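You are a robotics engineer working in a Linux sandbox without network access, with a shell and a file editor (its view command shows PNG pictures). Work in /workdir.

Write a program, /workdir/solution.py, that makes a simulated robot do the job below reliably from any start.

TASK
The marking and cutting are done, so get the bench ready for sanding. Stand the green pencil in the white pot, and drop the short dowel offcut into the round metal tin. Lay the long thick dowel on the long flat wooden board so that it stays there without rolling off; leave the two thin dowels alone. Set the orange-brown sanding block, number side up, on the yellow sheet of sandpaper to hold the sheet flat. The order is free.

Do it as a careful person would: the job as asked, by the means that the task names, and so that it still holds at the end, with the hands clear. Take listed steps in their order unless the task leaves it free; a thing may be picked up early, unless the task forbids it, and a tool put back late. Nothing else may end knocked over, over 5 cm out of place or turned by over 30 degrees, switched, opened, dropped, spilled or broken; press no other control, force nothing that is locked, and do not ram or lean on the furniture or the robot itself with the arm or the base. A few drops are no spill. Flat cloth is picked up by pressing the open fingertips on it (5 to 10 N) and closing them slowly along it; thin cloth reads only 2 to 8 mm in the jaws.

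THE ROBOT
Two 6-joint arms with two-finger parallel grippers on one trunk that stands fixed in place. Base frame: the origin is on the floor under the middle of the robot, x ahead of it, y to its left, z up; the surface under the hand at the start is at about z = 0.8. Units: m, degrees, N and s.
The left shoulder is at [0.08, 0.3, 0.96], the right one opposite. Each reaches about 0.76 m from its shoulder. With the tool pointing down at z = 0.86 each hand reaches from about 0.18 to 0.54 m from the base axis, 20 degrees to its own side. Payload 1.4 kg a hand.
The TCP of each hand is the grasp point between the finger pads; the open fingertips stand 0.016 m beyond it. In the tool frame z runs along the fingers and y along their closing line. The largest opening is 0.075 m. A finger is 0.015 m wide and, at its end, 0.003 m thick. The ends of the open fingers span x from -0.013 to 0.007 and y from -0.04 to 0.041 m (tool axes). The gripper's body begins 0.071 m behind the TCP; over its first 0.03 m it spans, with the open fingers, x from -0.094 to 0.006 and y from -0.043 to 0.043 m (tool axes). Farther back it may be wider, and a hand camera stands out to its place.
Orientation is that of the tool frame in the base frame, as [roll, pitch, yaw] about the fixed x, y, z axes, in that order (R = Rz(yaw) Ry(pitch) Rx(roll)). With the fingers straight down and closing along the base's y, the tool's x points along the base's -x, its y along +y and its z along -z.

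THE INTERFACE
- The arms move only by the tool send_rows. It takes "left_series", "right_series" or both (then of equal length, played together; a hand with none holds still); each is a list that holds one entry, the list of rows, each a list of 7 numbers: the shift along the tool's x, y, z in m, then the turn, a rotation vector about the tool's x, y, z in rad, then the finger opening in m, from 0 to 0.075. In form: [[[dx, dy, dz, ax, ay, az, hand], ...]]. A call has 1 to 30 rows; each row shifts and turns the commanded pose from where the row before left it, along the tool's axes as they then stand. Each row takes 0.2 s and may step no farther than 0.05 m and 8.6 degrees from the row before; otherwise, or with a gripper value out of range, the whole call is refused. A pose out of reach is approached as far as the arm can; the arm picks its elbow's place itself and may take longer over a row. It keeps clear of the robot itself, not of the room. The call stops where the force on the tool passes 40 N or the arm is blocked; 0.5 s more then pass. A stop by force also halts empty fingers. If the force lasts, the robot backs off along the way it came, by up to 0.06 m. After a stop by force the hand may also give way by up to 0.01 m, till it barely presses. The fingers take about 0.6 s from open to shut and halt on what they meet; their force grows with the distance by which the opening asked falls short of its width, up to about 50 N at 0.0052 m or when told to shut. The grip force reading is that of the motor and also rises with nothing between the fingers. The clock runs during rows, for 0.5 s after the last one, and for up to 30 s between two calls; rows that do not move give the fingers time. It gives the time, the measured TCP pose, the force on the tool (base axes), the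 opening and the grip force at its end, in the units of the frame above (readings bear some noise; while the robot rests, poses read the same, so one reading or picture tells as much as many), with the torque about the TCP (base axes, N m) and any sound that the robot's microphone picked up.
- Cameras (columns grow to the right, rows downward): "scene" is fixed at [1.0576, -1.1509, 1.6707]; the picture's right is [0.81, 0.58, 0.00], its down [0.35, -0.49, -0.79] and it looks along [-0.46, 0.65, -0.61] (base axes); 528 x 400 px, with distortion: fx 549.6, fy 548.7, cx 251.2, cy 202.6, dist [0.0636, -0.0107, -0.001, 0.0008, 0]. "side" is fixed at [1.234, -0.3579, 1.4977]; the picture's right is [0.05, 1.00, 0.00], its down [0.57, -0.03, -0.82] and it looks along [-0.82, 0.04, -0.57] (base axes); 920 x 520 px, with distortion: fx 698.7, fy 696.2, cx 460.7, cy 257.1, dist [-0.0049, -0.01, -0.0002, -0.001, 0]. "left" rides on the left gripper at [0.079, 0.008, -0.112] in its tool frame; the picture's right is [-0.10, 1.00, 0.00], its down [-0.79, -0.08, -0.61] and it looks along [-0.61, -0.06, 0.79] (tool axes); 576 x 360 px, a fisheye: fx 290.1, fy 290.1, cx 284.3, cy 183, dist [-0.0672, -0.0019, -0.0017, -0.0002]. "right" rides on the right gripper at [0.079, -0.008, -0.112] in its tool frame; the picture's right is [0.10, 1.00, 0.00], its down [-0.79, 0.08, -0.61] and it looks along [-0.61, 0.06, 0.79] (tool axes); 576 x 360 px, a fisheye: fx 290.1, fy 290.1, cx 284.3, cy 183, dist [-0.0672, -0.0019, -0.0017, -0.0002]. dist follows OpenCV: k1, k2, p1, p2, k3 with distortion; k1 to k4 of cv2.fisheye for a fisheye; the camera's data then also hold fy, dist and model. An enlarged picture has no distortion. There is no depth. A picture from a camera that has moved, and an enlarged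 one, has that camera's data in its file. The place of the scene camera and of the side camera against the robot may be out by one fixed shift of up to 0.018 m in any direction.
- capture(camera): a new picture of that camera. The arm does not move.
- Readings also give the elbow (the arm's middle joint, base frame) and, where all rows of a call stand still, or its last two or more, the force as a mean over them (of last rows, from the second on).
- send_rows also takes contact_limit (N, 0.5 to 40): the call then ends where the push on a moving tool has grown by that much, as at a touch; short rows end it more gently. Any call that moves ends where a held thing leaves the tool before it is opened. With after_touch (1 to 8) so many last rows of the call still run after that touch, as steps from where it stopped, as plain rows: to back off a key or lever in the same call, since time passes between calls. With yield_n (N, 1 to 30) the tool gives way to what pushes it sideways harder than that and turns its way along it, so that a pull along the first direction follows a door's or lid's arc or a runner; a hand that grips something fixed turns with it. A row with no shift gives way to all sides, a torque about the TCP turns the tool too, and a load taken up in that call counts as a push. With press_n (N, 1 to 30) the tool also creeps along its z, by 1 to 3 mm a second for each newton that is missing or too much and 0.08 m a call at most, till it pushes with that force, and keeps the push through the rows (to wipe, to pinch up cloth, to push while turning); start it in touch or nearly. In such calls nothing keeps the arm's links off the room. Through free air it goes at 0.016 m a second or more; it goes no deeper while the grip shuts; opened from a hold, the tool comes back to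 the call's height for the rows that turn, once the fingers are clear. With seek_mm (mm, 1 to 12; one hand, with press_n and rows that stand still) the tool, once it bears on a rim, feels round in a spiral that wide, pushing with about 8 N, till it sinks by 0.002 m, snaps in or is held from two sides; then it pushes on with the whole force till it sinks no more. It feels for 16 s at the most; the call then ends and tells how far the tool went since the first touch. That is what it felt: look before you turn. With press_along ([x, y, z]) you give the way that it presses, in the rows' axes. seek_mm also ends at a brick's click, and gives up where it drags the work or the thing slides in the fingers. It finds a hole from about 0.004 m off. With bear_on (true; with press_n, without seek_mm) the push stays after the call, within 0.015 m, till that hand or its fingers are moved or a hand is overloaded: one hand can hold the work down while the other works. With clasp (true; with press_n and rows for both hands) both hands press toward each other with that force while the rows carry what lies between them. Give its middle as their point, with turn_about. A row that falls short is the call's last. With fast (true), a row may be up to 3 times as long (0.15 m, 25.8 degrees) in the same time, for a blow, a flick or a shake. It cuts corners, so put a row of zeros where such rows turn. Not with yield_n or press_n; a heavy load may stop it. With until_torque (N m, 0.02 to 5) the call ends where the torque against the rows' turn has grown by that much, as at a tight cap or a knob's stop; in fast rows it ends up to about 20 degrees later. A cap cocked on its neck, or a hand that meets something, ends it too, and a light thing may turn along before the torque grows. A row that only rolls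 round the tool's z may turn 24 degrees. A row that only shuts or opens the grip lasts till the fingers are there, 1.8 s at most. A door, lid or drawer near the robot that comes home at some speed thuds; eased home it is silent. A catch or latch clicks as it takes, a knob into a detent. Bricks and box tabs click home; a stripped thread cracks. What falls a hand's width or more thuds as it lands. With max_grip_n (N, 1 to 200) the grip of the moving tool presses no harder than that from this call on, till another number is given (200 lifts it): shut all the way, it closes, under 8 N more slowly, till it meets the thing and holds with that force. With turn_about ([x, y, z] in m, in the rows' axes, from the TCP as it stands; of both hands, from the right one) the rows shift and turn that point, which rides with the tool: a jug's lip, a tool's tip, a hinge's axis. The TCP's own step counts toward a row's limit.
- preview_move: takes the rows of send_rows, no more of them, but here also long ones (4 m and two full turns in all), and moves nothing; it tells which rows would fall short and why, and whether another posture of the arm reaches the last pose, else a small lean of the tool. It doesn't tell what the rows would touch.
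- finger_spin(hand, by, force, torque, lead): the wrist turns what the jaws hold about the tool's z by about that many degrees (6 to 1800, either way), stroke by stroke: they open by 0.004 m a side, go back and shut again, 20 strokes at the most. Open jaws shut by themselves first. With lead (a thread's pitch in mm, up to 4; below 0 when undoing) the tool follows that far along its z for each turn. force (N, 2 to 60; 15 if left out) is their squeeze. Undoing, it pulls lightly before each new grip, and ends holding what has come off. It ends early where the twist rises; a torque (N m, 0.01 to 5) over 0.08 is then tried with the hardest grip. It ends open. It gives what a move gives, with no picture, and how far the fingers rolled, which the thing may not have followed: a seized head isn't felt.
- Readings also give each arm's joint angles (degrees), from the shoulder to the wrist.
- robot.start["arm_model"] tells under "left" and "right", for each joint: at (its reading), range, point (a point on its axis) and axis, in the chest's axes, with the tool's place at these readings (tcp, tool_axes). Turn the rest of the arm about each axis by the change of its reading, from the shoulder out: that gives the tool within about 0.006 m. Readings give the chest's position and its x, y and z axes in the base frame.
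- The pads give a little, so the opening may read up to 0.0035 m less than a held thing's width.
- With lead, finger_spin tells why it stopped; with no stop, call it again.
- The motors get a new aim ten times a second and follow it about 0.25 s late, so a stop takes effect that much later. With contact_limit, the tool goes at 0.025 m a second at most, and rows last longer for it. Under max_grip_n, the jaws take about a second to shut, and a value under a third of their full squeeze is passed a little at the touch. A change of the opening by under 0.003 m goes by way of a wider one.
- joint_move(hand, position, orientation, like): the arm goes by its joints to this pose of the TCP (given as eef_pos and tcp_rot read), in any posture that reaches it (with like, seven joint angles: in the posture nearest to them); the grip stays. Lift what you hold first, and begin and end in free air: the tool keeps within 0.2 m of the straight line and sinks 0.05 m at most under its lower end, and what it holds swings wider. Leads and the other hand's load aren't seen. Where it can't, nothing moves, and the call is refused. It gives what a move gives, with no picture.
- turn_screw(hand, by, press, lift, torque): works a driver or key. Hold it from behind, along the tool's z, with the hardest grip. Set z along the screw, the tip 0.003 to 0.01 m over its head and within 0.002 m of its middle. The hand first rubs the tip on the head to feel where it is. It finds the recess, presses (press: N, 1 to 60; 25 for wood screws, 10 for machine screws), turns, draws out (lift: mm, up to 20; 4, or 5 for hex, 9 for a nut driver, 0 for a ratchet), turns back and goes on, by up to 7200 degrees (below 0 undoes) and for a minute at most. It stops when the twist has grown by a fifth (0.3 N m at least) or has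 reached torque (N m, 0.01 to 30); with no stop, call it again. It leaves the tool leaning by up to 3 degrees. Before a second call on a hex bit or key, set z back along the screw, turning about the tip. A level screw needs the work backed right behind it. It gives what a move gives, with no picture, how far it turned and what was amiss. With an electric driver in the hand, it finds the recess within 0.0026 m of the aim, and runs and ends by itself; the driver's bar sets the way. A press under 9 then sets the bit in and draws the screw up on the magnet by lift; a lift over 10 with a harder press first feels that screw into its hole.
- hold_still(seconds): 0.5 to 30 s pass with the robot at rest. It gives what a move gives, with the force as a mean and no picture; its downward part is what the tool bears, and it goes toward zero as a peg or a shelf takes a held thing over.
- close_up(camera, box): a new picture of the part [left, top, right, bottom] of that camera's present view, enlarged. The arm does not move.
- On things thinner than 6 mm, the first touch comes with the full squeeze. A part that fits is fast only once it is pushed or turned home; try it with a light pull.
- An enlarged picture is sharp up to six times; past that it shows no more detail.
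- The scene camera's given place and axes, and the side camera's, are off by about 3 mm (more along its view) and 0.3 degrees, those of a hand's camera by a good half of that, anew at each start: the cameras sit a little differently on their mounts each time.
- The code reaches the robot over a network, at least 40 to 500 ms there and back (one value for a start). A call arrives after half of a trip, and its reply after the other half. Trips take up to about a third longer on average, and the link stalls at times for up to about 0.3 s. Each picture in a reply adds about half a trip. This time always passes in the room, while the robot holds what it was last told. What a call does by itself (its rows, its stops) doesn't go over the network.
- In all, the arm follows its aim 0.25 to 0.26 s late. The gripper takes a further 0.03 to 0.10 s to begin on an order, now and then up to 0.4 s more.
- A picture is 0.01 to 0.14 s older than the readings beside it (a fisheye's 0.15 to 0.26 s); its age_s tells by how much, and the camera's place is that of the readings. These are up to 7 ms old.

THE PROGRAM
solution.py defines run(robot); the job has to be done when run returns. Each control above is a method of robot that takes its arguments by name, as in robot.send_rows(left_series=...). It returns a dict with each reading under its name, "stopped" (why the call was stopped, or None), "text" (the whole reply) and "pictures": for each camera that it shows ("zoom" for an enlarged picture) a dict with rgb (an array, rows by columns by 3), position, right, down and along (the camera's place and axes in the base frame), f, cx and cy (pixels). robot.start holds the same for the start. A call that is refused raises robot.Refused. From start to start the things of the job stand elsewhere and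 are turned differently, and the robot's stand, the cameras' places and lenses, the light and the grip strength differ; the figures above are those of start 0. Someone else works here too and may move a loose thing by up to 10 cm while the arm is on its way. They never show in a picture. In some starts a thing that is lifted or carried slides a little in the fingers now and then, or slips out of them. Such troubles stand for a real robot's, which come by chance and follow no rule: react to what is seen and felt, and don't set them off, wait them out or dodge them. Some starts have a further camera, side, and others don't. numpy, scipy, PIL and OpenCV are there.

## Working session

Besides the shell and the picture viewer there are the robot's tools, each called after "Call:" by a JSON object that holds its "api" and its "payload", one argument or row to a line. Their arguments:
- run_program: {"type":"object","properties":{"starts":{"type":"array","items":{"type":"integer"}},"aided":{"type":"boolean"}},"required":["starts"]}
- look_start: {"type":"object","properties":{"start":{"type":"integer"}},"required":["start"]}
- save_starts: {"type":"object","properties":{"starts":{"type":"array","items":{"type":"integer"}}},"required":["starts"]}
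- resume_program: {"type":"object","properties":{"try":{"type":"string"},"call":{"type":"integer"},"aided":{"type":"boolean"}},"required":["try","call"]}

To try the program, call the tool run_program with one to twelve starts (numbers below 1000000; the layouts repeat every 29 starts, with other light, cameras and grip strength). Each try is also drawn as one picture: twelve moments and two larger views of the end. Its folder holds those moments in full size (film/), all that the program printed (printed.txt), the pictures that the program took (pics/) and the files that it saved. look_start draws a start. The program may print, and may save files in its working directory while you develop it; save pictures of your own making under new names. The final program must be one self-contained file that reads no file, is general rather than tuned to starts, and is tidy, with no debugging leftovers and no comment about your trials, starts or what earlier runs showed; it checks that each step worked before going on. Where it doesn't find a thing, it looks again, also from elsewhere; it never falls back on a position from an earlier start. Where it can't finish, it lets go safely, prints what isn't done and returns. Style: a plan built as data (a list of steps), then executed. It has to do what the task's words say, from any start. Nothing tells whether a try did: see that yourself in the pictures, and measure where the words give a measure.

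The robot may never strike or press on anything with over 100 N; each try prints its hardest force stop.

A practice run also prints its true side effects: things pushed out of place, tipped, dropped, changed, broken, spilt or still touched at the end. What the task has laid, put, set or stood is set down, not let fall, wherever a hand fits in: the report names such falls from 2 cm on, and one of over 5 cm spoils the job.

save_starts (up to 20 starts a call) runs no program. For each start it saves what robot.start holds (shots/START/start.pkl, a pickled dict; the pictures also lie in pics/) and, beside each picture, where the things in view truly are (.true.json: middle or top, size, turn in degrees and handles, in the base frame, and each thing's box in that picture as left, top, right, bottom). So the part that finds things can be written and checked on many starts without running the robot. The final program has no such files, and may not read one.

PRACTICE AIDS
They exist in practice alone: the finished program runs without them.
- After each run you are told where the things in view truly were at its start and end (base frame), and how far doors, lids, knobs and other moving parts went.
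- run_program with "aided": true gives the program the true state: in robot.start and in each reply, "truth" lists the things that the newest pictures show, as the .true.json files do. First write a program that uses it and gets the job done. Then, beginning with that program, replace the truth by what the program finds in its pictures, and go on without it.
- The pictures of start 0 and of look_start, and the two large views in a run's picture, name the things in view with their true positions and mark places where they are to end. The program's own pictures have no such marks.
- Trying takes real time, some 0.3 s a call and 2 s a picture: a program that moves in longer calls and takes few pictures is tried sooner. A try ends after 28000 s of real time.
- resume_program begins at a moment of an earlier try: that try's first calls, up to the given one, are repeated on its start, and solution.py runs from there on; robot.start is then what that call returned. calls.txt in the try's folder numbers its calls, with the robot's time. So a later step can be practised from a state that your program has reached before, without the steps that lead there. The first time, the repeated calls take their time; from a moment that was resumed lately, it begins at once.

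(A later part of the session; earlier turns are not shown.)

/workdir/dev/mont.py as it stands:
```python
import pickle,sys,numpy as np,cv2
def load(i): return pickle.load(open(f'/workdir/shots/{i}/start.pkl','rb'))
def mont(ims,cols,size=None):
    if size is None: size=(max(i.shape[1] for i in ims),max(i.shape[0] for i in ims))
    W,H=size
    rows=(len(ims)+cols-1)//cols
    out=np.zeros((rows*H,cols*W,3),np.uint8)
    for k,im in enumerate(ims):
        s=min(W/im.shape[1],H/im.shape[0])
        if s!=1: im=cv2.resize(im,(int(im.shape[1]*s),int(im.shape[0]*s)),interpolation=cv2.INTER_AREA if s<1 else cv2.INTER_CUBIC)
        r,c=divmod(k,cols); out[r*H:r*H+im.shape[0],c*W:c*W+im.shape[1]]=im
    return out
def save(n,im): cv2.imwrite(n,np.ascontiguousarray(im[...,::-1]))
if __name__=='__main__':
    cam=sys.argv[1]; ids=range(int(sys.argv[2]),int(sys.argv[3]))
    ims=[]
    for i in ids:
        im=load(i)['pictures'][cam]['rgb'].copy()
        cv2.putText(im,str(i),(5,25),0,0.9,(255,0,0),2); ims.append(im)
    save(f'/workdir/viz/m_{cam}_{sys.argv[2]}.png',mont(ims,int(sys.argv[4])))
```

```bash
cd /workdir && cat parts/50_planning.py parts/60_rig.py
```

```text
# ---------------------------------------------------------------- room to move

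HOLLOW = {"pot": 0.005, "tin": 0.002}  # wall thickness
ENOUGH = 0.025
PARKED = np.radians([0, -5, 0, 80, 0, 0])
OVERHEAD_Z = BENCH_Z + 0.135
AT_EASE = 18  # degrees from a joint's limit
POT_FLOOR = 0.009
POKE_GAP = 0.006
PENCIL_SWAY = Solid(lathe([(0.05, 0.036), (0.1, 0.068), (0.135, 0.02)], 2, 12), 1.0)  # over the pot's middle


def distance_to(solid, points, wall=None):
    """How far points in a solid's own frame are from it; with a wall, it is an open round vessel."""
    low, high = solid.corners.min(0), solid.corners.max(0)
    gap = np.maximum(low - points, points - high).max(-1)
    near = gap < 2 * ENOUGH
    if wall is None:
        gap[near] = solid.gap(points[near])
    else:
        x, y, z = points[near].T
        across = abs(np.hypot(x, y) - high[0] + wall / 2) - wall / 2
        gap[near] = np.where(z > high[2], np.hypot(np.maximum(across, 0), z - high[2]), across)
    return gap


def dots(solid):
    return np.vstack([solid.corners, solid.middles])


def finger_dots(opening):
    return np.vstack([dots(solid) + (0, side * opening / 2, 0) for side, solid in FINGERS])


def slack(world, hand, joints, opening, load=None, touching=()):
    """For each posture, the room that the hand and its load (name, grip) have beyond their safety margins.

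    The fingers and the load may be in contact with what is named in touching."""
    links = world.links(hand, joints)
    tool = links[5] @ TOOL_AT_ZERO
    body = np.concatenate([tool.out(np.vstack([dots(solid) for solid in PALM + CAMERA_PARTS])),
                           links[3].out(dots(ARM_LINKS[3][1]))], 1)
    groups = [(body, 0.008, ()), (tool.out(finger_dots(opening)), 0.003, touching)]
    if load:
        groups.append(((tool @ load[1].inverse()).out(KINDS[load[0]].dots), 0.003, touching))
    obstacles = [(name, KINDS[name].body, world.pose(name)) for name in world.anchors
                 if name != "sheet" and not (load and name == load[0])]
    if world.knows("pot") and world.inside.get("pencil") == "pot":
        obstacles.append(("pencil", PENCIL_SWAY, world.pose("pot")))
    obstacles += [("robot", solid, Pose()) for solid in TRUNK]
    obstacles += [("robot", *part) for part in world.arm_parts(other_hand(hand))]
    spare = np.full(len(joints), ENOUGH)
    for points, margin, allowed in groups:
        if "bench" not in allowed:
            spare = np.minimum(spare, points[..., 2].min(1) - BENCH_Z - margin)
        low, high = points.min((0, 1)) - 2 * ENOUGH, points.max((0, 1)) + 2 * ENOUGH
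        for name, solid, pose in obstacles:
            corners = pose.out(solid.corners)
            if name not in allowed and (corners.max(0) > low).all() and (corners.min(0) < high).all():
                spare = np.minimum(spare, distance_to(solid, pose.into(points), HOLLOW.get(name)).min(1) - margin)
    for points, *_ in groups[:2]:
        spare = np.minimum(spare, above_clutter(world, points).min(1))
    return spare


def above_clutter(world, points):
    """Tools of unknown shape lie to both sides of the job's things: how far points are clear of those strips."""
    sides = [world.pose(name).p[1] for name in ("pot", "sheet", "block") if world.knows(name)]
    y, z = points[..., 1], points[..., 2]
    beyond = np.maximum(min(sides, default=0) - y, y - max(sides, default=0))
    return np.maximum(0.18 - beyond, z - BENCH_Z - np.clip(beyond - 0.15, 0.075, 0.15))


def between(start, end):
    return np.linspace(start, end, 2 + int(abs(end - start).max() / 0.03))


def way_along(poses):
    """The distance covered up to each of a series of poses, turns included."""
    turns = Rotation.from_matrix(poses.R[1:] @ poses.R[:-1].swapaxes(1, 2)).magnitude()
    return np.r_[0, np.cumsum(np.hypot(np.linalg.norm(np.diff(poses.p, axis=0), axis=1), 0.3 * turns) + 1e-9)]


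def raised(world, hand, joints, height):
    """The posture with the tool that much higher, tipped outward as far as it takes to keep the joints at ease."""
    tool = world.tool(hand, joints).shifted(UP * height)
    outward = np.r_[0, 0, 0, unit(np.cross(tool.p - SHOULDER[hand], UP))]
    tips = np.radians(np.arange(0, 31, 2))
    options = world.reach(hand, tool.nudged(np.outer(tips, outward)))
    ease = np.minimum(joint_room(options), min(AT_EASE, joint_room(joints))) - 5 * tips
    return np.clip(options[ease.argmax()], JOINT_LOW + 0.03, JOINT_HIGH - 0.03)


def overhead(world, hand, tool):
    """The posture straight over a tool pose at which the fingers are higher than any of the job's things."""
    return raised(world, hand, world.reach(hand, tool), max(0.0, OVERHEAD_Z - tool.p[2]))


def is_free(world, hand, tool, back, opening, touching):
    """Whether the last stretch to a tool pose is still free."""
    joints = world.reach(hand, tool.shifted(np.outer((0, 0.4, 1), back)))
    return slack(world, hand, joints, opening, world.loads[hand], touching).min() > -0.002


def route(world, hand, goal, opening):
    """A short way to a posture that keeps well clear of everything, as close-set postures, or None."""
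    ends, load = np.array([world.joints[hand], goal]), world.loads[hand]
    needed = min(0.004, slack(world, hand, ends, opening, load).min() - 0.003)
    heights = world.tool(hand, ends).p[:, 2]
    levels = [heights, *(np.maximum(heights, heights.min() + up) for up in (0.02, 0.04, 0.07, 0.11, 0.16, 0.22, 0.28)),
              heights + 0.03, heights + 0.07, heights + (0.07, 0), heights + (0, 0.05)]
    ways = [[raised(world, hand, q, level - z) for q, z, level in zip(ends, heights, pair) if level > z]
            for pair in levels]
    # Where the wrist turns much, it may do so early or late, or over the parking place.
    for first, last in [way for way in ways if len(way) == 2]:
        ways += [[first, np.r_[first[:3], last[3:]], last], [first, np.r_[last[:3], first[3:]], last]]
    ways += [[way[0], PARKED, way[1]] for way in ways if len(way) == 2]
    best, least = None, np.inf
    for way in ways:
        stops = [ends[0], *way, ends[1]]
        path = np.vstack([between(a, b) for a, b in zip(stops, stops[1:])])
        steps = np.gradient(way_along(world.tool(hand, path)))
        if steps.sum() < least:
            spare = slack(world, hand, path, opening, load)
            cost = steps @ (1 + 40 * ramp(-spare, -ENOUGH, 0) ** 2)
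            if spare.min() >= needed and cost < least:
                best, least = path, cost
    return best


# ---------------------------------------------------------------- where to take hold and where to let go

class Options:
    """Tool poses to choose from, each with a cost and the shift to the pose that it is approached from."""

    def __init__(self, tools, costs, backs):
        self.tools, self.costs, self.backs = tools, costs, np.broadcast_to(backs, tools.p.shape)

    def ranked(self, world, hand, opening, load=None, touching=(), limit=np.inf, count=120):
        """The reachable and free ones, as (cost, tool, back), cheapest first."""
        joints = np.stack([world.reach(hand, self.tools.shifted(part * self.backs)) for part in (0, 0.4, 1)], 1)
        room = joint_room(joints).min(1)
        costs = np.where(room > 2, self.costs + 4 * ramp(-room, -14, -2) ** 2, np.inf)
        order, found = np.argsort(costs)[:(costs < limit).sum()], []
        for batch in np.array_split(order, range(count, len(order), count))[:6]:
            if len(batch) and not (found and costs[batch[0]] > min(found)[0]):
                spare = slack(world, hand, joints[batch].reshape(-1, 6), opening, load, touching).reshape(-1, 3).min(1)
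                found += [(costs[k] + 4 * ramp(-s, -0.01, 0) ** 2, k) for k, s in zip(batch, spare) if s > 0]
        return [(cost, self.tools[k], self.backs[k]) for cost, k in sorted(found) if cost < limit]


def combinations(*values):
    return [column.ravel() for column in np.meshgrid(*values)]


def grips(pose, name, yaw, tilt, roll, along, depth, gap, costs, rise=0.0):
    """Tool poses that straddle a thing: its middle line lies at least depth beyond the TCP, and the fingertips stay
    gap above what it rests on. Yaw and along refer to the thing's own x axis."""
    kind = KINDS[name]
    R = pose.R @ Rotation.from_euler("ZX", np.c_[yaw, roll], degrees=True).as_matrix() @ tool_axes(0 * yaw, tilt)
    tips = box((-0.008, -kind.opening / 2, TIP), (0.007, kind.opening / 2, TIP))
    lowest = (R[:, 2] @ tips.T).min(1)
    depth = np.maximum(depth, (gap - kind.size[2] / 2 - rise - lowest) / -R[:, 2, 2])
    tools = Pose(pose.out(along[:, None] * (1, 0, 0)) + np.outer(rise, UP) - depth[:, None] * R[:, :, 2], R)
    return Options(tools, costs, (kind.size[2] + 0.035) * unit(UP - 0.7 * R[:, :, 2]))


def dowel_grips(pose):
    yaw, tilt, roll, along = combinations([0, 180], [0, -10, 10], np.arange(-20, 21, 10), [0, -0.01, 0.01])
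    costs = (tilt / 15) ** 2 + (roll / 12) ** 2 + (along / 0.007) ** 2
    return grips(pose, "dowel", yaw, tilt, roll, along, 0.005, 0.004, costs)


def pencil_grips(pose):
    yaw, tilt, roll, along = combinations([0, 180], np.arange(-45, 46, 15), [0, -8, 8], [-0.055, -0.04, 0.04, 0.055])
    costs = (tilt / 35) ** 2 + (roll / 4) ** 2 + 0.3 * (abs(along) > 0.05)
    return grips(pose, "pencil", yaw, tilt, roll, along, 0.0, -0.004, costs)


def offcut_grips(pose):
    yaw, tilt, roll, rise = combinations(np.arange(0, 360, 10), [-15, 0, 15, 25, 35, 42, 48, 53, 56, 59],
                                         [0, -10, 10, -20, 20], [0.001, 0.006, 0.013])
    costs = (tilt / 35) ** 2 + (roll / 6) ** 2 + (rise / 0.009) ** 2
    if abs(pose.R[2, 2]) < 0.5:
        costs += 12 * np.sin(np.radians(2 * yaw)) ** 2
    level = flat_pose(*pose.p, heading(pose.R[:, 1]))
    return grips(level, "offcut", yaw, tilt, roll, 0 * yaw, 0.004, 0.004, costs, rise)


def block_grips(pose):
    yaw, tilt, roll, along = combinations([0, 180], [-40, -30, -15, 0, 15, 30, 40, 48, 52], np.arange(-15, 16, 5),
                                          [0, -0.02, 0.02, -0.038, 0.038])
    costs = (tilt / 35) ** 2 + (roll / 4) ** 2 + (along / 0.03) ** 2
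    return grips(pose, "block", yaw, tilt, roll, along, 0.004, 0.004, costs)


def level_spots(support, height, grip, yaw, x, y, costs, lift):
    """Tool poses that put a thing level at (x, y, yaw) in its support's frame."""
    places = Pose(np.c_[x, y, np.full(len(x), height)], turn(np.outer(np.radians(yaw), UP)))
    return Options(support @ places @ grip, costs, UP * lift)


def along_board(board, grip):
    yaw, x = combinations([0, 180], [0, -0.025, 0.025])
    height = (KINDS["board"].size[2] + KINDS["dowel"].size[2]) / 2
    return level_spots(board, height, grip, yaw, x, 0 * x, (x / 0.025) ** 2, 0.028)


def onto_sheet(sheet, grip):
    yaw, x, y = combinations(np.arange(0, 360, 10), [0, -0.01, 0.01], [0, -0.012, 0.012])
    costs = 3 * np.sin(np.radians(yaw)) ** 2 + (np.hypot(x, y) / 0.012) ** 2
    hover = 0.003  # pressed on by a held block, the sheet creeps away
    return level_spots(sheet, KINDS["block"].size[2] / 2 + hover, grip, yaw, x, y, costs, 0.042)


def into_tin(tin, grip):
    """The offcut hangs in or just over the tin, whichever way up."""
    yaw, tilt, height, inward = combinations(np.arange(-180, 180, 15), [0, 15, 30, 40, 50, 60],
                                             [-0.005, 0.015, 0.03, 0.045, 0.06], [0, 0.012])
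    R = tool_axes(yaw, tilt)
    middles = tin.p + np.outer(height, UP) - inward[:, None] * unit(R[:, :, 2] * (1, 1, 0))
    costs = (tilt / 60) ** 2 + 30 * height + 40 * inward
    backs = (0.08 - height)[:, None] * (UP - 0.3 * R[:, :, 2] * (1, 1, 0))
    return Options(Pose(middles - R @ grip.inverse().p, R), costs, backs)


def into_pot(pot, grip):
    """The pencil's longer free end goes down to the pot's floor, upright or leaning a little."""
    lean, way, spin = combinations([0, 8, 15, 22], np.arange(0, 360, 45), np.arange(0, 360, 12))
    keep = (lean > 0) | (way == 0)
    lean, way, spin = np.radians([lean[keep], way[keep], spin[keep]])
    end = np.sign(grip.p[0])
    tipped = turn(lean[:, None] * np.c_[-np.sin(way), np.cos(way), 0 * way])
    R = tipped @ turn(np.outer(spin, UP)) @ turn([0, -end * np.pi / 2, 0])
    upward, depth = tipped[:, :, 2], KINDS["pot"].size[2] / 2 - POT_FLOOR
    middles = pot.p + upward * (KINDS["pencil"].size[0] / 2 - depth / upward[:, 2:])
    return Options(Pose(middles, R) @ grip, (np.degrees(lean) / 14) ** 2, upward * 0.128)


def onto_bench(origin, grip):
    """Back on the bench, at or near the pose that the thing was taken from."""
    yaw, x, y = combinations([0, -20, 20], *[np.arange(-0.06, 0.061, 0.02)] * 2)
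    turned = Pose(origin.p + np.c_[x, y, 0 * x], turn(np.outer(np.radians(yaw), UP)) @ origin.R)
    return Options(turned @ grip, (yaw / 20) ** 2 + (np.hypot(x, y) / 0.03) ** 2, UP * 0.03)


def pokes(face):
    """Tool poses with the shut fingertips just before a point on an upright face; its frame's x points inward."""
    yaw, tilt, spin = combinations(np.arange(-70, 71, 10), np.arange(25, 61, 5), [0, -45, 45, -90, 90])
    R = tool_axes(yaw, tilt) @ turn(np.outer(np.radians(spin), UP))
    tips = box((-0.008, -0.003, TIP), (0.007, 0.003, TIP))
    foremost = np.einsum("nij,nj->ni", R, tips[(R[:, 0] @ tips.T).argmax(1)])
    tools = face @ Pose((-POKE_GAP, 0, 0) - foremost, R)
    return Options(tools, (tilt / 45) ** 2 + (spin / 90) ** 2, 0.04 * UP - 0.01 * face.R[:, 0] - 0.02 * tools.R[:, :, 2])


def views_onto(point):
    """Tool poses from which the hand's camera looks as steeply as may be down on a point, past the fingers."""
    way, slant, spin, aside, distance = combinations(np.arange(-90, 91, 30), np.arange(0, 51, 10), np.arange(0, 360, 20),
                                                     np.radians([15, 25]), [0.19, 0.23, 0.28])
    sight = tool_axes(way, slant)
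    R = sight @ turn(np.outer(np.radians(spin), UP)) @ turn(np.outer(aside, (0, 1, 0)))
    return Options(Pose(point - distance[:, None] * sight[:, :, 2] - R @ CAMERA_PLACE, R), (slant / 15) ** 2, 0.0)


Choice = namedtuple("Choice", "cost hand tool back")


def choose_spot(world, step, hand, grip, limit=np.inf):
    """The best way to put down a thing held with this grip, or None."""
    kind = KINDS[step.thing]
    ranked = step.spots(world.pose(step.target), grip).ranked(
        world, hand, kind.width + 0.014, (step.thing, grip), step.rests_on, limit, 30)
    return Choice(ranked[0][0], hand, *ranked[0][1:]) if ranked else None


def choose_grip(world, step, pose=None):
    """The best way to take a thing so that it can also be put where the step wants it, or None."""
    pose, best = pose or world.pose(step.thing), Choice(np.inf, None, None, None)
    for hand in HANDS:
        for cost, tool, back in step.grips(pose).ranked(world, hand, KINDS[step.thing].opening, None,
                                                        (step.thing, "bench"), best.cost):
            spot = cost < best.cost and choose_spot(world, step, hand, pose.inverse() @ tool, best.cost - cost)
            if spot:
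                best = Choice(cost + spot.cost, hand, tool, back)
    return best if best.hand else None


Clasp = namedtuple("Clasp", "cost faces pokes motion")


def choose_clasp(world, step, present):
    """How to slide a block between both hands' fingertips to where it is easier to grip than now, or None."""
    name, best = step.thing, Clasp(present.cost if present else np.inf, None, None, None)
    pose, half = world.pose(name), KINDS[name].size[0] / 2
    frame = flat_pose(*pose.p, heading(pose.R[:, 0]) % 180)
    faces = {"right": frame @ flat_pose(-half, 0.012, 0.002), "left": frame @ flat_pose(half, 0.012, 0.002, 180)}
    starts = {hand: pokes(faces[hand]).ranked(world, hand, 0.0)[:15] for hand in HANDS}
    for inward, angle in itertools.product((0.0, 0.04, 0.07, 0.1), (0, -15, 15, -30, 30)):
        parts = np.linspace(0, 1, 20)
        motion = pose.nudged(np.outer(parts, (-inward, 0, 0, 0, 0, np.radians(angle)))) @ pose.inverse()
        outcome = (motion @ pose)[-1]
        grip = choose_grip(world, step, outcome)
        on_sheet = abs(world.pose("sheet").into(outcome.out(KINDS[name].dots))) < KINDS["sheet"].size / 2
        cost = (grip.cost if grip else np.inf) + 10 * inward + abs(angle) / 20 + 5 * on_sheet[:, :2].all(1).any()
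        chosen, imagined = {}, copy.copy(world)
        for hand in HANDS if cost < best.cost else ():
            for poke_cost, tool, back in starts[hand]:
                joints = world.reach(hand, motion @ tool)
                spare = slack(imagined, hand, joints[::3], 0.0, (name, pose.inverse() @ tool), ("bench", "robot"))
                if joint_room(joints).min() > 2 and spare.min() > np.clip(spare[0] - 0.002, 0, 0.005):
                    chosen[hand] = Choice(poke_cost, hand, tool, back)
                    imagined.joints = {**world.joints, hand: joints[0]}
                    break
        if len(chosen) == len(HANDS):
            best = Clasp(cost, faces, chosen, motion)
    return best if best.pokes else None


# ---------------------------------------------------------------- moving and looking

class Trouble(Exception):
    """An attempt cannot go on as planned."""


FRICTION = np.radians([0.16, 0.58, 0.2, 0.1, 0.15, 0.15])  # how far a moving joint trails its command
PRESSING = 0.018  # a command this far ahead of the tool means that something is in the way


def read_pose(hand, joints):
    """The tool pose that the robot reports at these joint readings."""
    return Pose(SHOULDER[hand]) @ link_poses(joints)[5] @ TOOL_AT_ZERO


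def resample(postures, marks, wanted):
    return np.stack([np.interp(wanted, marks, column) for column in postures.T], -1)


class Rig:
    """The robot, driven by where its tools truly are."""

    def __init__(self, robot):
        self.robot, self.world = robot, World()
        self.fixed_cameras = [camera for camera in ("scene", "side") if camera in robot.start["pictures"]]
        self.note(robot.start)
        self.aims, self.openings = dict(self.world.joints), dict.fromkeys(HANDS, OPEN)
        self.drags = dict.fromkeys(HANDS, np.zeros(6))  # the way that each joint last moved

    def note(self, reply):
        for hand in HANDS:
            turned = Rotation.from_euler("xyz", reply[f"{hand}_tcp_rot"], degrees=True)
            tool = Pose(reply[f"{hand}_eef_pos"] - SHOULDER[hand], turned.as_matrix())
            self.world.move_arm(hand, joints_for(tool), reply[f"{hand}_width"])

    def send(self, aims):
        """Command each named hand's postures, one a row and in step, with the present openings."""
        rows = {hand: np.vstack([self.aims[hand], postures]) for hand, postures in aims.items()}
        steps = np.max([np.diff(way_along(read_pose(hand, rows[hand]))) for hand in rows], axis=0)
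        marks = np.r_[0, np.cumsum(np.ceil(steps / 0.042))]
        for first in range(0, int(marks[-1]), 30):
            wanted = np.arange(first, min(first + 30, marks[-1]) + 1)
            self.play({hand: resample(rows[hand], marks, wanted) for hand in rows})

    def play(self, rows, **options):
        """One call of the robot; a stop or a lost load raises Trouble."""
        series = {}
        for hand, postures in rows.items():
            poses = read_pose(hand, postures)
            steps = poses[:-1].inverse() @ poses[1:]
            openings = np.full(len(steps.p), self.openings[hand])
            series[f"{hand}_series"] = [np.c_[steps.p, rotvec(steps.R), openings].tolist()]
        try:
            reply = self.robot.send_rows(**series, **options)
        except self.robot.Refused as refusal:
            raise Trouble(f"a move was refused ({refusal})") from refusal
        self.note(reply)
        stopped = reply["stopped"] or next((key for key in reply if "out of reach" in key), None)
        for hand, postures in rows.items():
            self.aims[hand] = postures[-1]
            if stopped:
                self.aims[hand], self.drags[hand] = self.world.joints[hand], np.zeros(6)
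            load = self.world.loads[hand]
            if load and not self.holds(hand, load[0]):
                self.world.lose_track(self.world.lose_hold(hand))
                raise Trouble(f"the {load[0]} slipped out of the fingers")
        if stopped:
            raise Trouble(stopped)

    def follow(self, hand, path, speed, keep_bias, friction=FRICTION):
        """Move through close-set postures, starting and ending gently, with the command ahead by the friction.

        What the command is ahead beyond that is kept or let fade."""
        way = way_along(read_pose(hand, path))
        count = int(np.ceil(1.3 * way[-1] / (0.2 * speed)))
        pace = np.minimum(1.6 * np.sin((np.arange(count) + 0.5) / count * np.pi), 1)
        parts = np.cumsum(pace) / pace.sum()
        rows = resample(path, way, parts * way[-1])
        last, drag, aims = self.world.joints[hand], self.drags[hand], []
        bias = self.aims[hand] - last - friction * drag
        for row, part in zip(rows, parts):
            drag, last = np.clip(drag + (row - last) / np.radians(0.2), -1, 1), row
            aims.append(row + friction * drag + bias * (1 if keep_bias else 1 - part))
        self.drags[hand] = drag
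        self.send({hand: np.clip(aims + aims[-1:], JOINT_LOW, JOINT_HIGH)})

    def travel(self, hand, goal):
        """Go to a posture by a free way."""
        for _ in range(2):
            path = route(self.world, hand, goal, max(self.world.widths[hand], self.openings[hand]))
            if path is None:
                raise Trouble(f"there is no free way for the {hand} hand")
            self.follow(hand, path, 0.12 if self.world.loads[hand] else 0.17, keep_bias=False)
            if np.linalg.norm(self.lead(hand)) < 0.03:
                return
            self.aims[hand] = self.world.joints[hand]

    def glide(self, hand, tool, speed=0.06, friction=FRICTION):
        """Go straight to a tool pose."""
        start = self.world.tool(hand)
        line = start.nudged(np.outer(np.linspace(0, 1, 15), tool.minus(start)))
        self.follow(hand, np.clip(self.world.reach(hand, line), JOINT_LOW, JOINT_HIGH), speed, True, friction)

    def in_step(self, tools):
        """Take both hands through their tool poses together."""
        aims = {hand: self.world.reach(hand, tools[hand]) + self.aims[hand] - self.world.joints[hand] for hand in tools}
        self.send({hand: np.clip(aims[hand], JOINT_LOW, JOINT_HIGH) for hand in aims})

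    def shift(self, hand, by, speed=0.06):
        self.glide(hand, self.world.tool(hand).shifted(by), speed)

    def lead(self, hand):
        """How far the command lies ahead of the tool."""
        return read_pose(hand, self.aims[hand]).p - read_pose(hand, self.world.joints[hand]).p

    def settle(self, hand, tool, tolerance, sideways=np.inf):
        """Go straight to a tool pose and work off what is left, but not against a hindrance. Returns the miss.

        Along the closing line the tolerance may be tighter."""
        for boldness in (1, 0.6, 0.4, 0.3, 0.2, 0.2):
            self.glide(hand, tool, 0.04, boldness * FRICTION)
            miss = tool.p - self.world.tool(hand).p
            arrived = np.linalg.norm(miss) < tolerance and abs(miss @ tool.R[:, 1]) < sideways
            if arrived or self.lead(hand) @ unit(miss) > PRESSING:
                break
        return np.linalg.norm(miss)

    def ease(self, hand):
        """Stop pushing: command the posture that the arm has."""
        self.drags[hand] = np.zeros(6)
        self.send({hand: [self.world.joints[hand]] * 2})

    def withdraw(self, hand):
        """Stop pushing, and draw the hand up and back till it is over the job's things."""
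        tool = self.world.tool(hand)
        if tool.p[2] < OVERHEAD_Z - 0.01:
            way = unit(UP - 0.5 * tool.R[:, 2])
            self.ease(hand)
            self.shift(hand, way * min(0.07, (OVERHEAD_Z - tool.p[2]) / way[2]))
            self.travel(hand, overhead(self.world, hand, self.world.tool(hand)))

    def jaws(self, hand, opening, rows=3, force=200):
        self.openings[hand] = float(np.clip(opening, 0, OPEN))
        self.play({hand: np.tile(self.aims[hand], (1 + rows, 1))}, max_grip_n=force)

    def holds(self, hand, name):
        return abs(self.world.widths[hand] - KINDS[name].width + 0.001) < 0.004

    def look(self, camera, wanted=()):
        return self.world.observe(camera, self.robot.capture(camera=camera)["pictures"][camera], wanted)

    def park(self, *hands):
        for hand in hands:
            if abs(self.world.joints[hand] - PARKED).max() > 0.05:
                self.travel(hand, PARKED)
```

```bash
cd /workdir && cat parts/70_job.py; cat dev/build.sh; cat dev/debug.py; cat dev/ed.py
```

```text
# ---------------------------------------------------------------- finding things

LOOKOUTS = {"right": np.radians([(0, 13, -5, 74, 0, 0), (-22, 36, -34, 76, 0, 0), (21, 30, -23, 73, 0, -25)]),
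            "left": np.radians([(-24, 31, -28, 79, 0, 0), (-35, 35, -25, 68, 0, 25)])}


def survey(rig):
    """Look the bench over with every camera, which also tells how the arms truly stand."""
    world = rig.world
    for hand in HANDS:
        rig.shift(hand, UP * 0.1, 0.15)
        rig.follow(hand, between(world.joints[hand], PARKED), 0.17, keep_bias=False)
    for camera in itertools.chain(rig.fixed_cameras, tour(rig, reversed(HANDS))):
        sought = [name for name in KINDS if name in world.astray or KINDS[name].long]
        rig.look(camera, [name for name in sought if camera not in HANDS or name not in BYSTANDERS])


def tour(rig, hands):
    """Take the hands to their lookouts, yielding the camera at each."""
    for hand in hands:
        for lookout in LOOKOUTS[hand]:
            rig.travel(hand, lookout)
            yield hand
        rig.park(hand)


def viewpoints(rig, names):
    """Cameras to seek things with, one after the other; the hands move only as the need arises."""
    world = rig.world
    yield from rig.fixed_cameras
    rig.park(*HANDS)
    yield from rig.fixed_cameras
    for name in filter(world.knows, sorted(names)):
        top = world.pose(name).p + UP * KINDS[name].size[2] / 2
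        views = [Choice(cost, hand, tool, back) for hand in HANDS if not world.loads[hand]
                 for cost, tool, back in views_onto(top).ranked(world, hand, OPEN)[:1]]
        if views:
            _, hand, tool, _ = min(views, key=lambda view: view.cost)
            rig.travel(hand, world.reach(hand, tool))
            yield hand
            rig.park(hand)
    yield from tour(rig, HANDS)


def sight(rig, names, cameras):
    """Look till each of the things has been seen; returns those that no camera showed."""
    unseen = set(names)
    for camera in cameras:
        unseen -= rig.look(camera, [name for name in KINDS if name in unseen]).seen
        if not unseen:
            break
    return unseen


def find(rig, *names):
    """Make sure of where things are now: near their last places first, then anywhere on the bench."""
    for _ in range(2):
        names = sight(rig, names, viewpoints(rig, names))
        if not names:
            return
        for name in names:
            rig.world.lose_track(name)
    raise Trouble(f"the {' and the '.join(sorted(names))} cannot be found")


# ---------------------------------------------------------------- taking and placing

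AWKWARD = 7.0  # the cost of a grip from which a thing is better moved first
SQUEEZE = 0.03  # how far the soft arms are sent into a thing to clasp it with a few newtons
LIGHT_GRIP = 8


def glance(rig, hands, name):
    """Look at a thing and at all that a shove could have brought into the hands' way. Returns what is amiss."""
    world = rig.world
    unseen = {name} | {other for other in world.anchors.keys() - {*BYSTANDERS, "sheet"} for hand in hands
                       if not (KINDS[other].long or world.holder(other))
                       and np.linalg.norm((world.pose(other).p - world.tool(hand).p)[:2]) < 0.22}
    doubted = {name}
    for camera in (*hands, *rig.fixed_cameras):
        if unseen or camera in hands:
            view = rig.look(camera, [name] if camera in hands else [other for other in KINDS if other in unseen])
            unseen, doubted = unseen - view.seen, doubted | view.doubted
    return unseen & doubted


def close_in(rig, name, choices, stages, wary):
    """Bring hands toward the tool poses chosen at a thing, looking round before and after each stage.

    Returns how little the thing has moved since the choice; where too much has changed, backs off and returns None."""
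    world, planned, hands = rig.world, rig.world.pose(name), [choice.hand for choice in choices]
    for _, hand, tool, back in choices:
        rig.travel(hand, overhead(world, hand, tool.shifted(back)))
    for part in (*stages, None):
        amiss = {other for other in glance(rig, hands, name) if wary or other == name}
        moved = world.pose(name) @ planned.inverse()
        if amiss or apart(name, world.pose(name), planned) > 0.012 or not all(
                is_free(world, hand, moved @ tool, back, rig.openings[hand], (name, "bench"))
                for _, hand, tool, back in choices):
            break
        if part is None:
            return moved
        if any(rig.settle(hand, (moved @ tool).shifted(part * back), 0.004) > 0.009 for _, hand, tool, back in choices):
            break
    for hand in hands:
        rig.withdraw(hand)
    if amiss:
        rig.park(*hands)
        find(rig, *amiss)
    return None


def slide(rig, name, clasp):
    """Slide a thing over the bench between both hands' fingertips."""
    world, planned = rig.world, rig.world.pose(name)
    for hand in HANDS:
        rig.jaws(hand, 0.0)
    moved = close_in(rig, name, clasp.pokes.values(), (1.0, 0.5, 0.0), True)
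    if moved:
        squeeze = np.r_[np.linspace(0, 1, 8), np.ones(len(clasp.motion.p)), np.linspace(1, 0, 8)] * SQUEEZE
        motion = moved @ clasp.motion[np.clip(np.arange(len(squeeze)) - 8, 0, len(clasp.motion.p) - 1)]
        rig.in_step({hand: motion @ poke.tool.shifted(np.outer(squeeze, clasp.faces[hand].R[:, 0]))
                     for hand, poke in clasp.pokes.items()})
        world.put(name, motion[-1] @ planned)
        for hand in HANDS:
            rig.shift(hand, 0.06 * unit(UP - world.tool(hand).R[:, 2]))
    rig.park(*HANDS)
    find(rig, name)


def hover(rig, step):
    """Bring an open hand close over the thing, wherever that is moved to meanwhile. Returns the grip to take."""
    world, name, slides = rig.world, step.thing, step.slides
    for attempt in range(5 + slides):
        choice = choose_grip(world, step)
        clasp = slides and (choice is None or choice.cost > AWKWARD) and choose_clasp(world, step, choice)
        if clasp:
            slide(rig, name, clasp)
            slides -= 1
        elif choice:
            rig.park(other_hand(choice.hand))
            rig.jaws(choice.hand, KINDS[name].opening)
            moved = close_in(rig, name, [choice], (1.0, 0.65), wary=attempt == 0)
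            if moved:
                return choice._replace(tool=moved @ choice.tool)
        else:
            raise Trouble(f"the {name} cannot be gripped where it is")
    raise Trouble(f"the hand does not get over the {name}")


def pick(rig, step):
    """Take the step's thing and lift it a little. Returns the hand that holds it."""
    world, name = rig.world, step.thing
    find(rig, name, step.target)
    _, hand, tool, back = hover(rig, step)
    for part, tolerance, sideways in ((0.45, 0.004, 0.0015), (0.2, 0.005, 0.002), (0.0, 0.003, 0.002)):
        if rig.settle(hand, tool.shifted(part * back), tolerance, sideways) > 0.009:
            raise Trouble(f"the fingers do not get down round the {name}")
    rig.jaws(hand, 0.0, 5)
    if not rig.holds(hand, name):
        raise Trouble(f"the fingers missed the {name}")
    tool = world.tool(hand)
    world.put(name, world.pose(name).shifted(-tool.R[:, 1] * tool.into(world.pose(name).p)[1]))
    world.origins[name] = world.pose(name)
    world.take_hold(hand, name)
    rig.ease(hand)
    rig.shift(hand, 0.045 * unit(back))
    rig.look(hand, [name])
    if step.target in HOLLOW:
        rig.travel(hand, overhead(world, hand, world.tool(hand)))
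    return hand


def place(rig, step, hand):
    """Bring the held thing to its target, wherever that is moved to meanwhile, and let go of it there."""
    world, name, target, sought = rig.world, step.thing, step.target, False
    for _ in range(6):
        choice = choose_spot(world, step, hand, world.loads[hand][1])
        if choice is None:
            raise Trouble(f"the {target} cannot be reached with the {name}")
        goal = world.pose(target).inverse() @ choice.tool @ world.loads[hand][1].inverse()
        rig.travel(hand, world.reach(hand, choice.tool.shifted(choice.back)))
        amiss = glance(rig, [hand], target)
        if amiss and not sought:
            find(rig, *amiss)
            sought = True
            continue
        for camera in (hand, *rig.fixed_cameras) if step.watched else ():
            rig.look(camera, [name])
        planned = world.pose(target)
        tool = planned @ goal @ world.loads[hand][1]
        if np.linalg.norm(tool.minus(choice.tool) * (1, 1, 1, 0.1, 0.1, 0.1)) > 0.008 or not is_free(
                world, hand, tool, choice.back, KINDS[name].width + 0.014, step.rests_on):
            continue
        bring_close(rig, hand, tool, choice.back)
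        sight(rig, [target], (hand, *rig.fixed_cameras))
        if apart(target, world.pose(target), planned) < 0.015:
            lower(rig, hand, tool, choice.back)
            return let_go(rig, hand, choice.back, target if target in HOLLOW else None)
        rig.shift(hand, choice.back)
    raise Trouble(f"the {name} cannot be lined up with the {target}")


def short_of(rig, hand, tool, back):
    """How much of the way in to a tool pose is left."""
    return (rig.world.tool(hand).p - tool.p) @ unit(back)


def bring_close(rig, hand, tool, back):
    """Line the held thing up with its way in, and take it most of that way."""
    for left, tolerance in ((np.linalg.norm(back), 0.007), (0.014, 0.009)):
        rig.settle(hand, tool.shifted(unit(back) * min(left, short_of(rig, hand, tool, back))), tolerance)


def lower(rig, hand, tool, back):
    """Ease the held thing down to where it is let go, or till it bears on something just short of there."""
    for near_enough in (0.001, 0.002, 0.004, 0.006, 0.008):
        left = short_of(rig, hand, tool, back)
        if left < near_enough or rig.lead(hand) @ unit(back) < -PRESSING:
            break
        rig.shift(hand, -left * unit(back), 0.02)
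    if short_of(rig, hand, tool, back) > 0.03:
        raise Trouble(f"something is in the way of the {rig.world.loads[hand][0]}")
    rig.ease(hand)


def let_go(rig, hand, back, vessel=None):
    """Slacken the grip, open just enough to keep the thing from rolling, then wider, and draw the hand away."""
    world = rig.world
    rig.jaws(hand, 0.0, 4, LIGHT_GRIP)
    name = world.lose_hold(hand)
    if vessel:
        world.forget(name)
        world.inside[name] = vessel
    rig.jaws(hand, KINDS[name].width + 0.006, 8, LIGHT_GRIP)
    rig.jaws(hand, KINDS[name].width + 0.016, 5)
    rig.shift(hand, 0.08 * unit(back if vessel else UP - 0.7 * world.tool(hand).R[:, 2]))
    rig.look(hand)


def put_back(rig, hand):
    """Set the held thing down on the bench again: where it came from, or else right below."""
    world = rig.world
    name, grip = world.loads[hand]
    spots = onto_bench(world.origins[name], grip).ranked(world, hand, KINDS[name].width + 0.014, (name, grip),
                                                         ("bench",))
    try:
        for _, tool, back in spots[:1]:
            rig.travel(hand, world.reach(hand, tool.shifted(back)))
            bring_close(rig, hand, tool, back)
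            lower(rig, hand, tool, back)
    except Trouble as trouble:
        print(f"While putting the {name} back: {trouble}")
    if world.loads[hand]:
        height = world.pose(name).out(KINDS[name].body.corners)[:, 2].min() - BENCH_Z
        for _ in range(int(height / 0.01)):
            if rig.settle(hand, world.tool(hand).shifted(-UP * 0.01), 0.004) > 0.004:
                break
        world.lose_track(name)
        let_go(rig, hand, UP)


def clear_hands(rig):
    """Put down what is held, draw the hands back from the work and park them."""
    world = rig.world
    for hand in HANDS * 2:
        try:
            if world.loads[hand]:
                put_back(rig, hand)
            elif world.widths[hand] > rig.openings[hand] + 0.002:
                rig.jaws(hand, world.widths[hand] + 0.012)
            rig.withdraw(hand)
            rig.park(hand)
        except Trouble as trouble:
            print(f"While clearing the {hand} hand: {trouble}")


# ---------------------------------------------------------------- the job

WARM, GREEN, DARK = np.array([1, 0, -1]), np.array([-1, 1, 0]), np.array([-0.25, -0.25, 0])


def shows_patch(rig, name, hue, area):
    """Whether some camera shows such a patch on the thing's top or in its mouth."""
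    for camera in viewpoints(rig, [name]):
        view = rig.look(camera, [name])
        if name in view.seen and rig.world.patch_area(view, name, hue) > area:
            return True
    return False


def resting_place(rig, name, support):
    """A thing's pose in its support's frame, or None while it is still moving."""
    world, poses = rig.world, []
    for _ in range(2):
        rig.note(rig.robot.hold_still(seconds=1.5))
        world.lose_track(name)
        find(rig, name, support)
        poses.append(world.pose(support).inverse() @ world.pose(name))
    return poses[1] if apart(name, *poses) < 0.012 else None


def dowel_lies_on_board(rig):
    place, half = resting_place(rig, "dowel", "board"), KINDS["board"].size / 2
    if place is None:
        return False
    ends = place.out(np.outer([-1, 1], (half[0], 0, 0)))
    return abs(place.p[0]) < 0.1 and (abs(ends[:, 1]) < half[1] - 0.012).all() and (ends[:, 2] > half[2]).all()


def block_lies_on_sheet(rig):
    place = resting_place(rig, "block", "sheet")
    return place is not None and np.hypot(*place.p[:2]) < 0.03 and shows_patch(rig, "block", DARK, 4e-5)


def offcut_is_in_tin(rig):
    return not rig.world.knows("offcut") and shows_patch(rig, "tin", WARM, 6e-5)


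def pencil_is_in_pot(rig):
    return not rig.world.knows("pencil") and shows_patch(rig, "pot", GREEN, 6e-5)


Step = namedtuple("Step", "words thing target grips spots check rests_on watched slides", defaults=((), False, 0))
PLAN = [
    Step("lay the thick dowel on the board", "dowel", "board", dowel_grips, along_board, dowel_lies_on_board,
         rests_on=("board",)),
    Step("drop the offcut into the tin", "offcut", "tin", offcut_grips, into_tin, offcut_is_in_tin),
    Step("set the sanding block on the sandpaper", "block", "sheet", block_grips, onto_sheet, block_lies_on_sheet,
         rests_on=("bench",), watched=True, slides=3),
    Step("stand the pencil in the pot", "pencil", "pot", pencil_grips, into_pot, pencil_is_in_pot, watched=True),
]
ATTEMPTS = 3
ROUNDS = 3


def succeeds(rig, words, action):
    """Run an action that tells whether it worked; after trouble, the hands are cleared."""
    try:
        return action(rig)
    except (Trouble, LookupError, ValueError) as trouble:
        print(f"While trying to {words}: {trouble}")
        clear_hands(rig)
        return False


def carry_out(rig, step):
    def attempt(rig):
        hand = pick(rig, step)
        place(rig, step, hand)
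        rig.park(hand)
        return step.check(rig)

    return any(succeeds(rig, step.words, attempt) for _ in range(ATTEMPTS))


def run(robot):
    rig, left = Rig(robot), PLAN
    succeeds(rig, "look the bench over", survey)
    for _ in range(ROUNDS):
        for step in left:
            carry_out(rig, step)
        left = [step for step in PLAN if not succeeds(rig, step.words, step.check)]
        if not left:
            break
    clear_hands(rig)
    print("Not done: " + "; ".join(step.words for step in left) if left else "The bench is ready for sanding.")
#!/bin/bash
cd /workdir; cat parts/*.py > solution.py
[ "$1" != final ] && cat dev/debug.py >> solution.py
python3 -c "import ast;ast.parse(open('/workdir/solution.py').read())"; wc -l solution.py


# ---- development wrapper (not part of the final program)
import pickle as _pickle, time as _time, traceback as _tb
np.set_printoptions(precision=1, suppress=True, linewidth=220)
_NAMES={'pencil':'pencil','pen pot':'pot','dowel end':'offcut','scrap tin':'tin','thick four-spot dowel':'dowel','backer board':'board','coarse sanding block':'block','sandpaper sheet':'sheet'}
_LOG=[];_T=[0];_N=[0]
class _Spy:
    def __init__(s,robot): s._r=robot; s.start=robot.start; s.Refused=robot.Refused; _LOG.append(('start',{},robot.start))
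    def __getattr__(s,n):
        f=getattr(s._r,n)
        def g(**k):
            r=f(**k); _N[0]+=1; _LOG.append((n,k,dict(r))); _T[0]=r.get('t',_T[0])
            if r.get('stopped'): print(f'#{_N[0]} STOPPED',r['stopped'])
            for key in r:
                if 'sound' in key or 'reach' in key or 'heard' in key: print(f'#{_N[0]} NOTE',key,r[key])
            return r
        return g
def _show(w,v,label):
    im=v.rgb.copy()
    for n in w.anchors:
        o=w.outline(v,n); off,cl=o.edges(3); g=(cl>.5)&(abs(off)<1.6)
        for uv,col in((o.pixels[g],(0,255,255)),(o.pixels[~g],(255,0,0))):
            for q in uv: cv2.circle(im,tuple((q*16).astype(int)),10,col,-1,cv2.LINE_AA,4)
    cv2.putText(im,label,(5,22),0,.7,(255,255,0),2); return im
_look=Rig.look
def _dlook(s,camera,*a,**k):
    w=s.world; before=_pickle.dumps((w.mean,w.cov,{n:(p.p,p.R) for n,p in w.anchors.items()},dict(w.joints),dict(w.widths),dict(w.bench_shades),dict(w.inside),{h:l and (l[0],l[1].p,l[1].R) for h,l in w.loads.items()},set(w.astray),{n:[[(p.p,p.R,m) for p,m in s] for s in S] for n,S in w.sightings.items()},1))
    P0={n:w.pose(n) for n in w.anchors}; t=_time.process_time(); v=_look(s,camera,*a,**k)
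    for n in v.moved:
        if n in P0 and _N[0]>20 and apart(n,P0[n],w.pose(n))>.012: print(f'#{_N[0]} JUMP {camera} {n} {apart(n,P0[n],w.pose(n))*1e3:.0f}',w.holder(n) or '')
    _LOG.append(('look',dict(camera=camera,args=a,call=_N[0]),before))
    o=f'#{_N[0]} t{_T[0]:.0f} {camera} {_time.process_time()-t:.1f}s '+''.join(str(min(9,int(v.support[n]*10))) if v.share.get(n,0)>.1 else '-' for n in KINDS)+f' moved {v.moved}'
    T={_NAMES[t['name']]:np.array(t['centre']) for t in _LOG[-2][2].get('truth',[]) if t['name'] in _NAMES}
    d={n:(w.pose(n).p-T[n])*1e3 for n in T if w.knows(n)}
    if len(d)>=5 or not hasattr(s,'_off'): s._off=np.median(list(d.values()),0)*(1,1,0) if d else np.zeros(3)
    o+=''.join(f' {n}{e-s._off}' for n,e in d.items() if np.linalg.norm(e-s._off)>5)
    for h,l in w.loads.items():
        if l: g=l[1].inverse(); o+=f' | {l[0]} in hand {g.p*1e3} ax {np.degrees(np.arctan2(g.R[2,0],abs(g.R[0,0]))):.0f} w {w.widths[h]*1e3:.1f}'
    print(o,v.doubted-v.seen or ''); cv2.imwrite(f'v{_N[0]:03d}.jpg',_show(w,v,f'{_N[0]} {camera}')[...,::-1]); return v
Rig.look=_dlook
_FIRST=[];_glide=Rig.glide
def _dglide(s,hand,*a,**k): _glide(s,hand,*a,**k); _FIRST.append(s.world.tool(hand).p)
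Rig.glide=_dglide
_travel=Rig.travel
def _dtravel(s,hand,goal):
    _travel(s,hand,goal); print(f'#{_N[0]} travel {hand} to {s.world.tool(hand,goal).p*1e3} err {(s.world.tool(hand).p-s.world.tool(hand,goal).p)*1e3}')
Rig.travel=_dtravel
_settle=Rig.settle
def _dsettle(s,hand,tool,*a,**k):
    _FIRST.clear(); n=_N[0]; m=_settle(s,hand,tool,*a,**k); r=_LOG[-1][2]
    print(f'#{_N[0]} settle x{_N[0]-n} to {tool.p*1e3} err {(s.world.tool(hand).p-tool.p)*1e3} first {(_FIRST[0]-tool.p)*1e3} lead {(read_pose(hand,s.aims[hand]).p-read_pose(hand,s.world.joints[hand]).p)*1e3} F {np.array(r[hand+"_force"])}'); return m
Rig.settle=_dsettle
_lower=lower
def lower(rig,hand,tool,back):
    n=_N[0]; _lower(rig,hand,tool,back); print(f'#{_N[0]} lower x{_N[0]-n} err {(rig.world.tool(hand).p-tool.p)*1e3}')
_jaws=Rig.jaws
def _djaws(s,hand,opening,*a,**k):
    p=s.world.tool(hand).p; n=_N[0]; _jaws(s,hand,opening,*a,**k); r=_LOG[-1][2]
    if n==_N[0]: return
    print(f'#{_N[0]} jaws {opening*1e3:.0f} -> {s.world.widths[hand]*1e3:.1f} grip {r[hand+"_grasp_force"]} moved {(s.world.tool(hand).p-p)*1e3}')
Rig.jaws=_djaws
_ci=close_in
def close_in(rig,name,*a,**k):
    r=_ci(rig,name,*a,**k)
    if not r: print(f'{_N[0]} backed off',name)
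    return r
_gl=glance
def glance(rig,*a):
    r=_gl(rig,*a)
    if r: print(f'{_N[0]} amiss',r)
    return r
for _nm in ('slide','put_back','find'):
    def _wrap(f,nm):
        def g(rig,*a): print(f'#{_N[0]} {nm}' if nm=='find' else f'{_N[0]} {nm}',[x for x in a if isinstance(x,(str,np.ndarray))]); return f(rig,*a)
        return g
    globals()[_nm]=_wrap(globals()[_nm],_nm)
_pa=World.patch_area
def _dpa(s,v,n,h): a=_pa(s,v,n,h); print(f'#{_N[0]} patch {n} {a*1e6:.0f}'); return a
World.patch_area=_dpa
def _chk(f):
    def g(rig):
        n=_N[0]; r=f(rig); print(('#' if r and _N[0]-n<9 else '')+f'{_N[0]} check {f.__name__} {r} in {_N[0]-n} calls'); return r
    return g
PLAN=[s._replace(check=_chk(s.check)) for s in PLAN]
_run=run
def run(robot):
    import io,contextlib
    buf=io.StringIO()
    with contextlib.redirect_stdout(buf):
        try: _run(_Spy(robot))
        except Exception: print('TROUBLE CRASH',_tb.format_exc())
    open('trace.txt','w').write(buf.getvalue())
    print('\n'.join(l[:200] for l in buf.getvalue().splitlines() if not l.startswith('#') or 'STOPPED' in l or 'JUMP' in l))
    _pickle.dump(_LOG,open('log.pkl','wb'))
def sub(f,a,b):
    f='/workdir/'+f; s=open(f).read(); assert s.count(a)==1,(f,a,s.count(a)); open(f,'w').write(s.replace(a,b))
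G,R,V,W,P,RG,J=('parts/'+x+'.py' for x in '10_geometry 20_robot 30_vision 40_world 50_planning 60_rig 70_job'.split())
```

```bash
cd /workdir/dev && ls; ls ../ ; cat lib.py; cat sh.sh; ls ../runs 2>/dev/null | tail -20
```

```text
V.pkl
build.sh
cam0.py
col0.pkl
col0.py
core0.py
debug.py
ed.py
err0.pkl
err0.py
err1.py
err2.py
err3.py
exhead.py
exp_lag.py
exp_release.py
fr0.py
fr1.py
fr2.py
kin.py
kin0.py
lib.py
mc1.txt
mc2.txt
mont.py
pnp.pkl
pnp.py
reach.py
s1.txt
s2.txt
sh.sh
t_a.py
t_b.py
t_c.py
t_cal.py
t_cl.py
t_clasp.py
t_d.py
t_e.py
t_f.py
t_find.py
t_g.py
t_h.py
t_held.py
t_l.py
t_lag.py
t_log.py
t_m.py
t_mc.py
t_mc2.py
t_ms.py
t_over.py
t_plan.py
t_push.py
t_r.py
t_r2.py
t_reg.py
t_rows.py
t_s2.py
t_sheet.py
t_skew.py
t_sl.py
t_survey.py
tab.py
tr.py
vv.py
dev
parts
parts_v1
parts_v2
parts_v3
parts_v4
parts_v5
pics
runs
shots
solution.py
start0
viz
import sys,pickle,json,glob,time
sys.path.insert(0,'/workdir/dev')
for _f in sorted(glob.glob('/workdir/parts/[1-9]*.py')): exec(compile(open(_f).read(),_f,'exec'))
from mont import load,mont,save
np.set_printoptions(precision=1,suppress=True,linewidth=220)
NAMES={'pencil':'pencil','pen pot':'pot','dowel end':'offcut','scrap tin':'tin','thick four-spot dowel':'dowel','backer board':'board','coarse sanding block':'block','sandpaper sheet':'sheet','thin dowel':'thin dowel','fine sanding block':'grey block'}
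def truthposes(T,out=None):
    out={} if out is None else out
    for t in T:
        if t['name']=='backer board top': t=dict(name='backer board',centre=[*t['top'][:2],.819],yaw=t['yaw'])
        n=NAMES.get(t['name'])
        if not n: continue
        y=t.get('yaw')
        if y is None: c=np.array(t['own_corners']); y=heading(c[0]-c[3])
        if n=='thin dowel' and n in out and abs(out[n].p[0]-t['centre'][0])>.01: n='other thin dowel'
        out[n]=flat_pose(*t['centre'],y)
    return out
def starttruth(i):
    out={}
    for c in ['scene','side','left','right']:
        try: truthposes(json.load(open(f'/workdir/shots/{i%29}/pics/000_{c}.true.json'))['things'],out)
        except FileNotFoundError: pass
    return out
def feed(w,r):
    for h in HANDS:
        T=Pose(np.array(r[h+'_eef_pos'])-SHOULDER[h],Rotation.from_euler('xyz',r[h+'_tcp_rot'],degrees=True).as_matrix())
        w.joints[h]=joints_for(T); w.widths[h]=r[h+'_width']
def show(w,v,S=1,robot=True,label=''):
    im=cv2.resize(v.rgb,None,fx=S,fy=S,interpolation=cv2.INTER_CUBIC)
    def dots(uv,col,r=10):
        for q in (uv+.5)*S-.5: cv2.circle(im,tuple((q*16).astype(int)),r,col,-1,cv2.LINE_AA,4)
    for n in w.anchors:
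        o=w.outline(v,n); off,cl=o.edges(3); g=(cl>.5)&(abs(off)<1.6); dots(o.pixels[g],(0,255,255)); dots(o.pixels[~g],(255,0,0))
    if robot:
        for s,P in v.robot_parts:
            X,sp,_=silhouette(s,P,v.pose.p); X=(X[:,None]+np.linspace(-.5,.5,12)[:,None]*sp[:,None]).reshape(-1,3); uv,ok=v.project(X); dots(uv[ok],(255,0,255),5)
    cv2.putText(im,label,(5,22),0,.7,(255,255,0),2)
    return im
def errs(w,T):
    names=[n for n in T if w.knows(n) and 'thin' not in n]
    if not names: return 'nothing'
    d={n:w.pose(n).p-T[n].p for n in names}; m=np.median(list(d.values()),0); o=f'off {m[:2]*1e3} '
    for n in T:
        if not w.knows(n): o+=f'[{n} MISSING] '
        elif n in d:
            e=np.linalg.norm(d[n]-m)*1e3; y=(heading(w.pose(n).R[:,0])-heading(T[n].R[:,0])+90)%180-90 if len(KINDS[n].turns)>1 and n!='offcut' else 0
            o+=f'{n[:3]} {e:.0f}' +(f'/{y:.0f}' if abs(y)>2 else '')+('!!! ' if e>10 or abs(y)>5 else ' ')
    return o
def restore(run,call,apply=True):
    """World right after (or before) the look whose capture was call number `call`."""
    L=pickle.load(open(glob.glob('/workdir/runs/'+run+'*')[0]+'/log.pkl','rb'))
    for k,e in enumerate(L):
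        if e[0]=='look' and e[1]['call']==call: break
    else: raise KeyError(call)
    st=pickle.loads(e[2]); w=World()
    w.mean,w.cov,an,w.joints,w.widths,w.bench_shades,w.inside,lo=st[:8]
    w.astray=st[8] if len(st)>8 else set()
    if len(st)>10: w.sightings={n:[[(Pose(p,R),m) for p,R,m in s] for s in S] for n,S in st[9].items()}
    w.anchors={n:Pose(*p) for n,p in an.items()}; w.loads={h:l and (l[0],Pose(l[1],l[2])) for h,l in lo.items()}
    cam=e[1]['camera']; pic=L[k-1][2]['pictures'][cam]
    v=w.observe(cam,pic,*e[1]['args']) if apply else None
    return w,v,pic,e[1],L[k-1][2]
#!/bin/bash
awk -v a=$2 -v b=$3 '{n=$1; sub(/#/,"",n); n+=0; if(n>0)m=n; if(m>=a&&m<=b)print}' /workdir/runs/$1/trace.txt | cut -c1-${4:-150}
019_start221
019_start222
019_start223
019_start224
019_start225
019_start226
020_start222
021_start222
022_start215
022_start220
022_start221
022_start222
022_start227
022_start228
022_start229
022_start230
022_start231
022_start232
022_start233
022_start234
```

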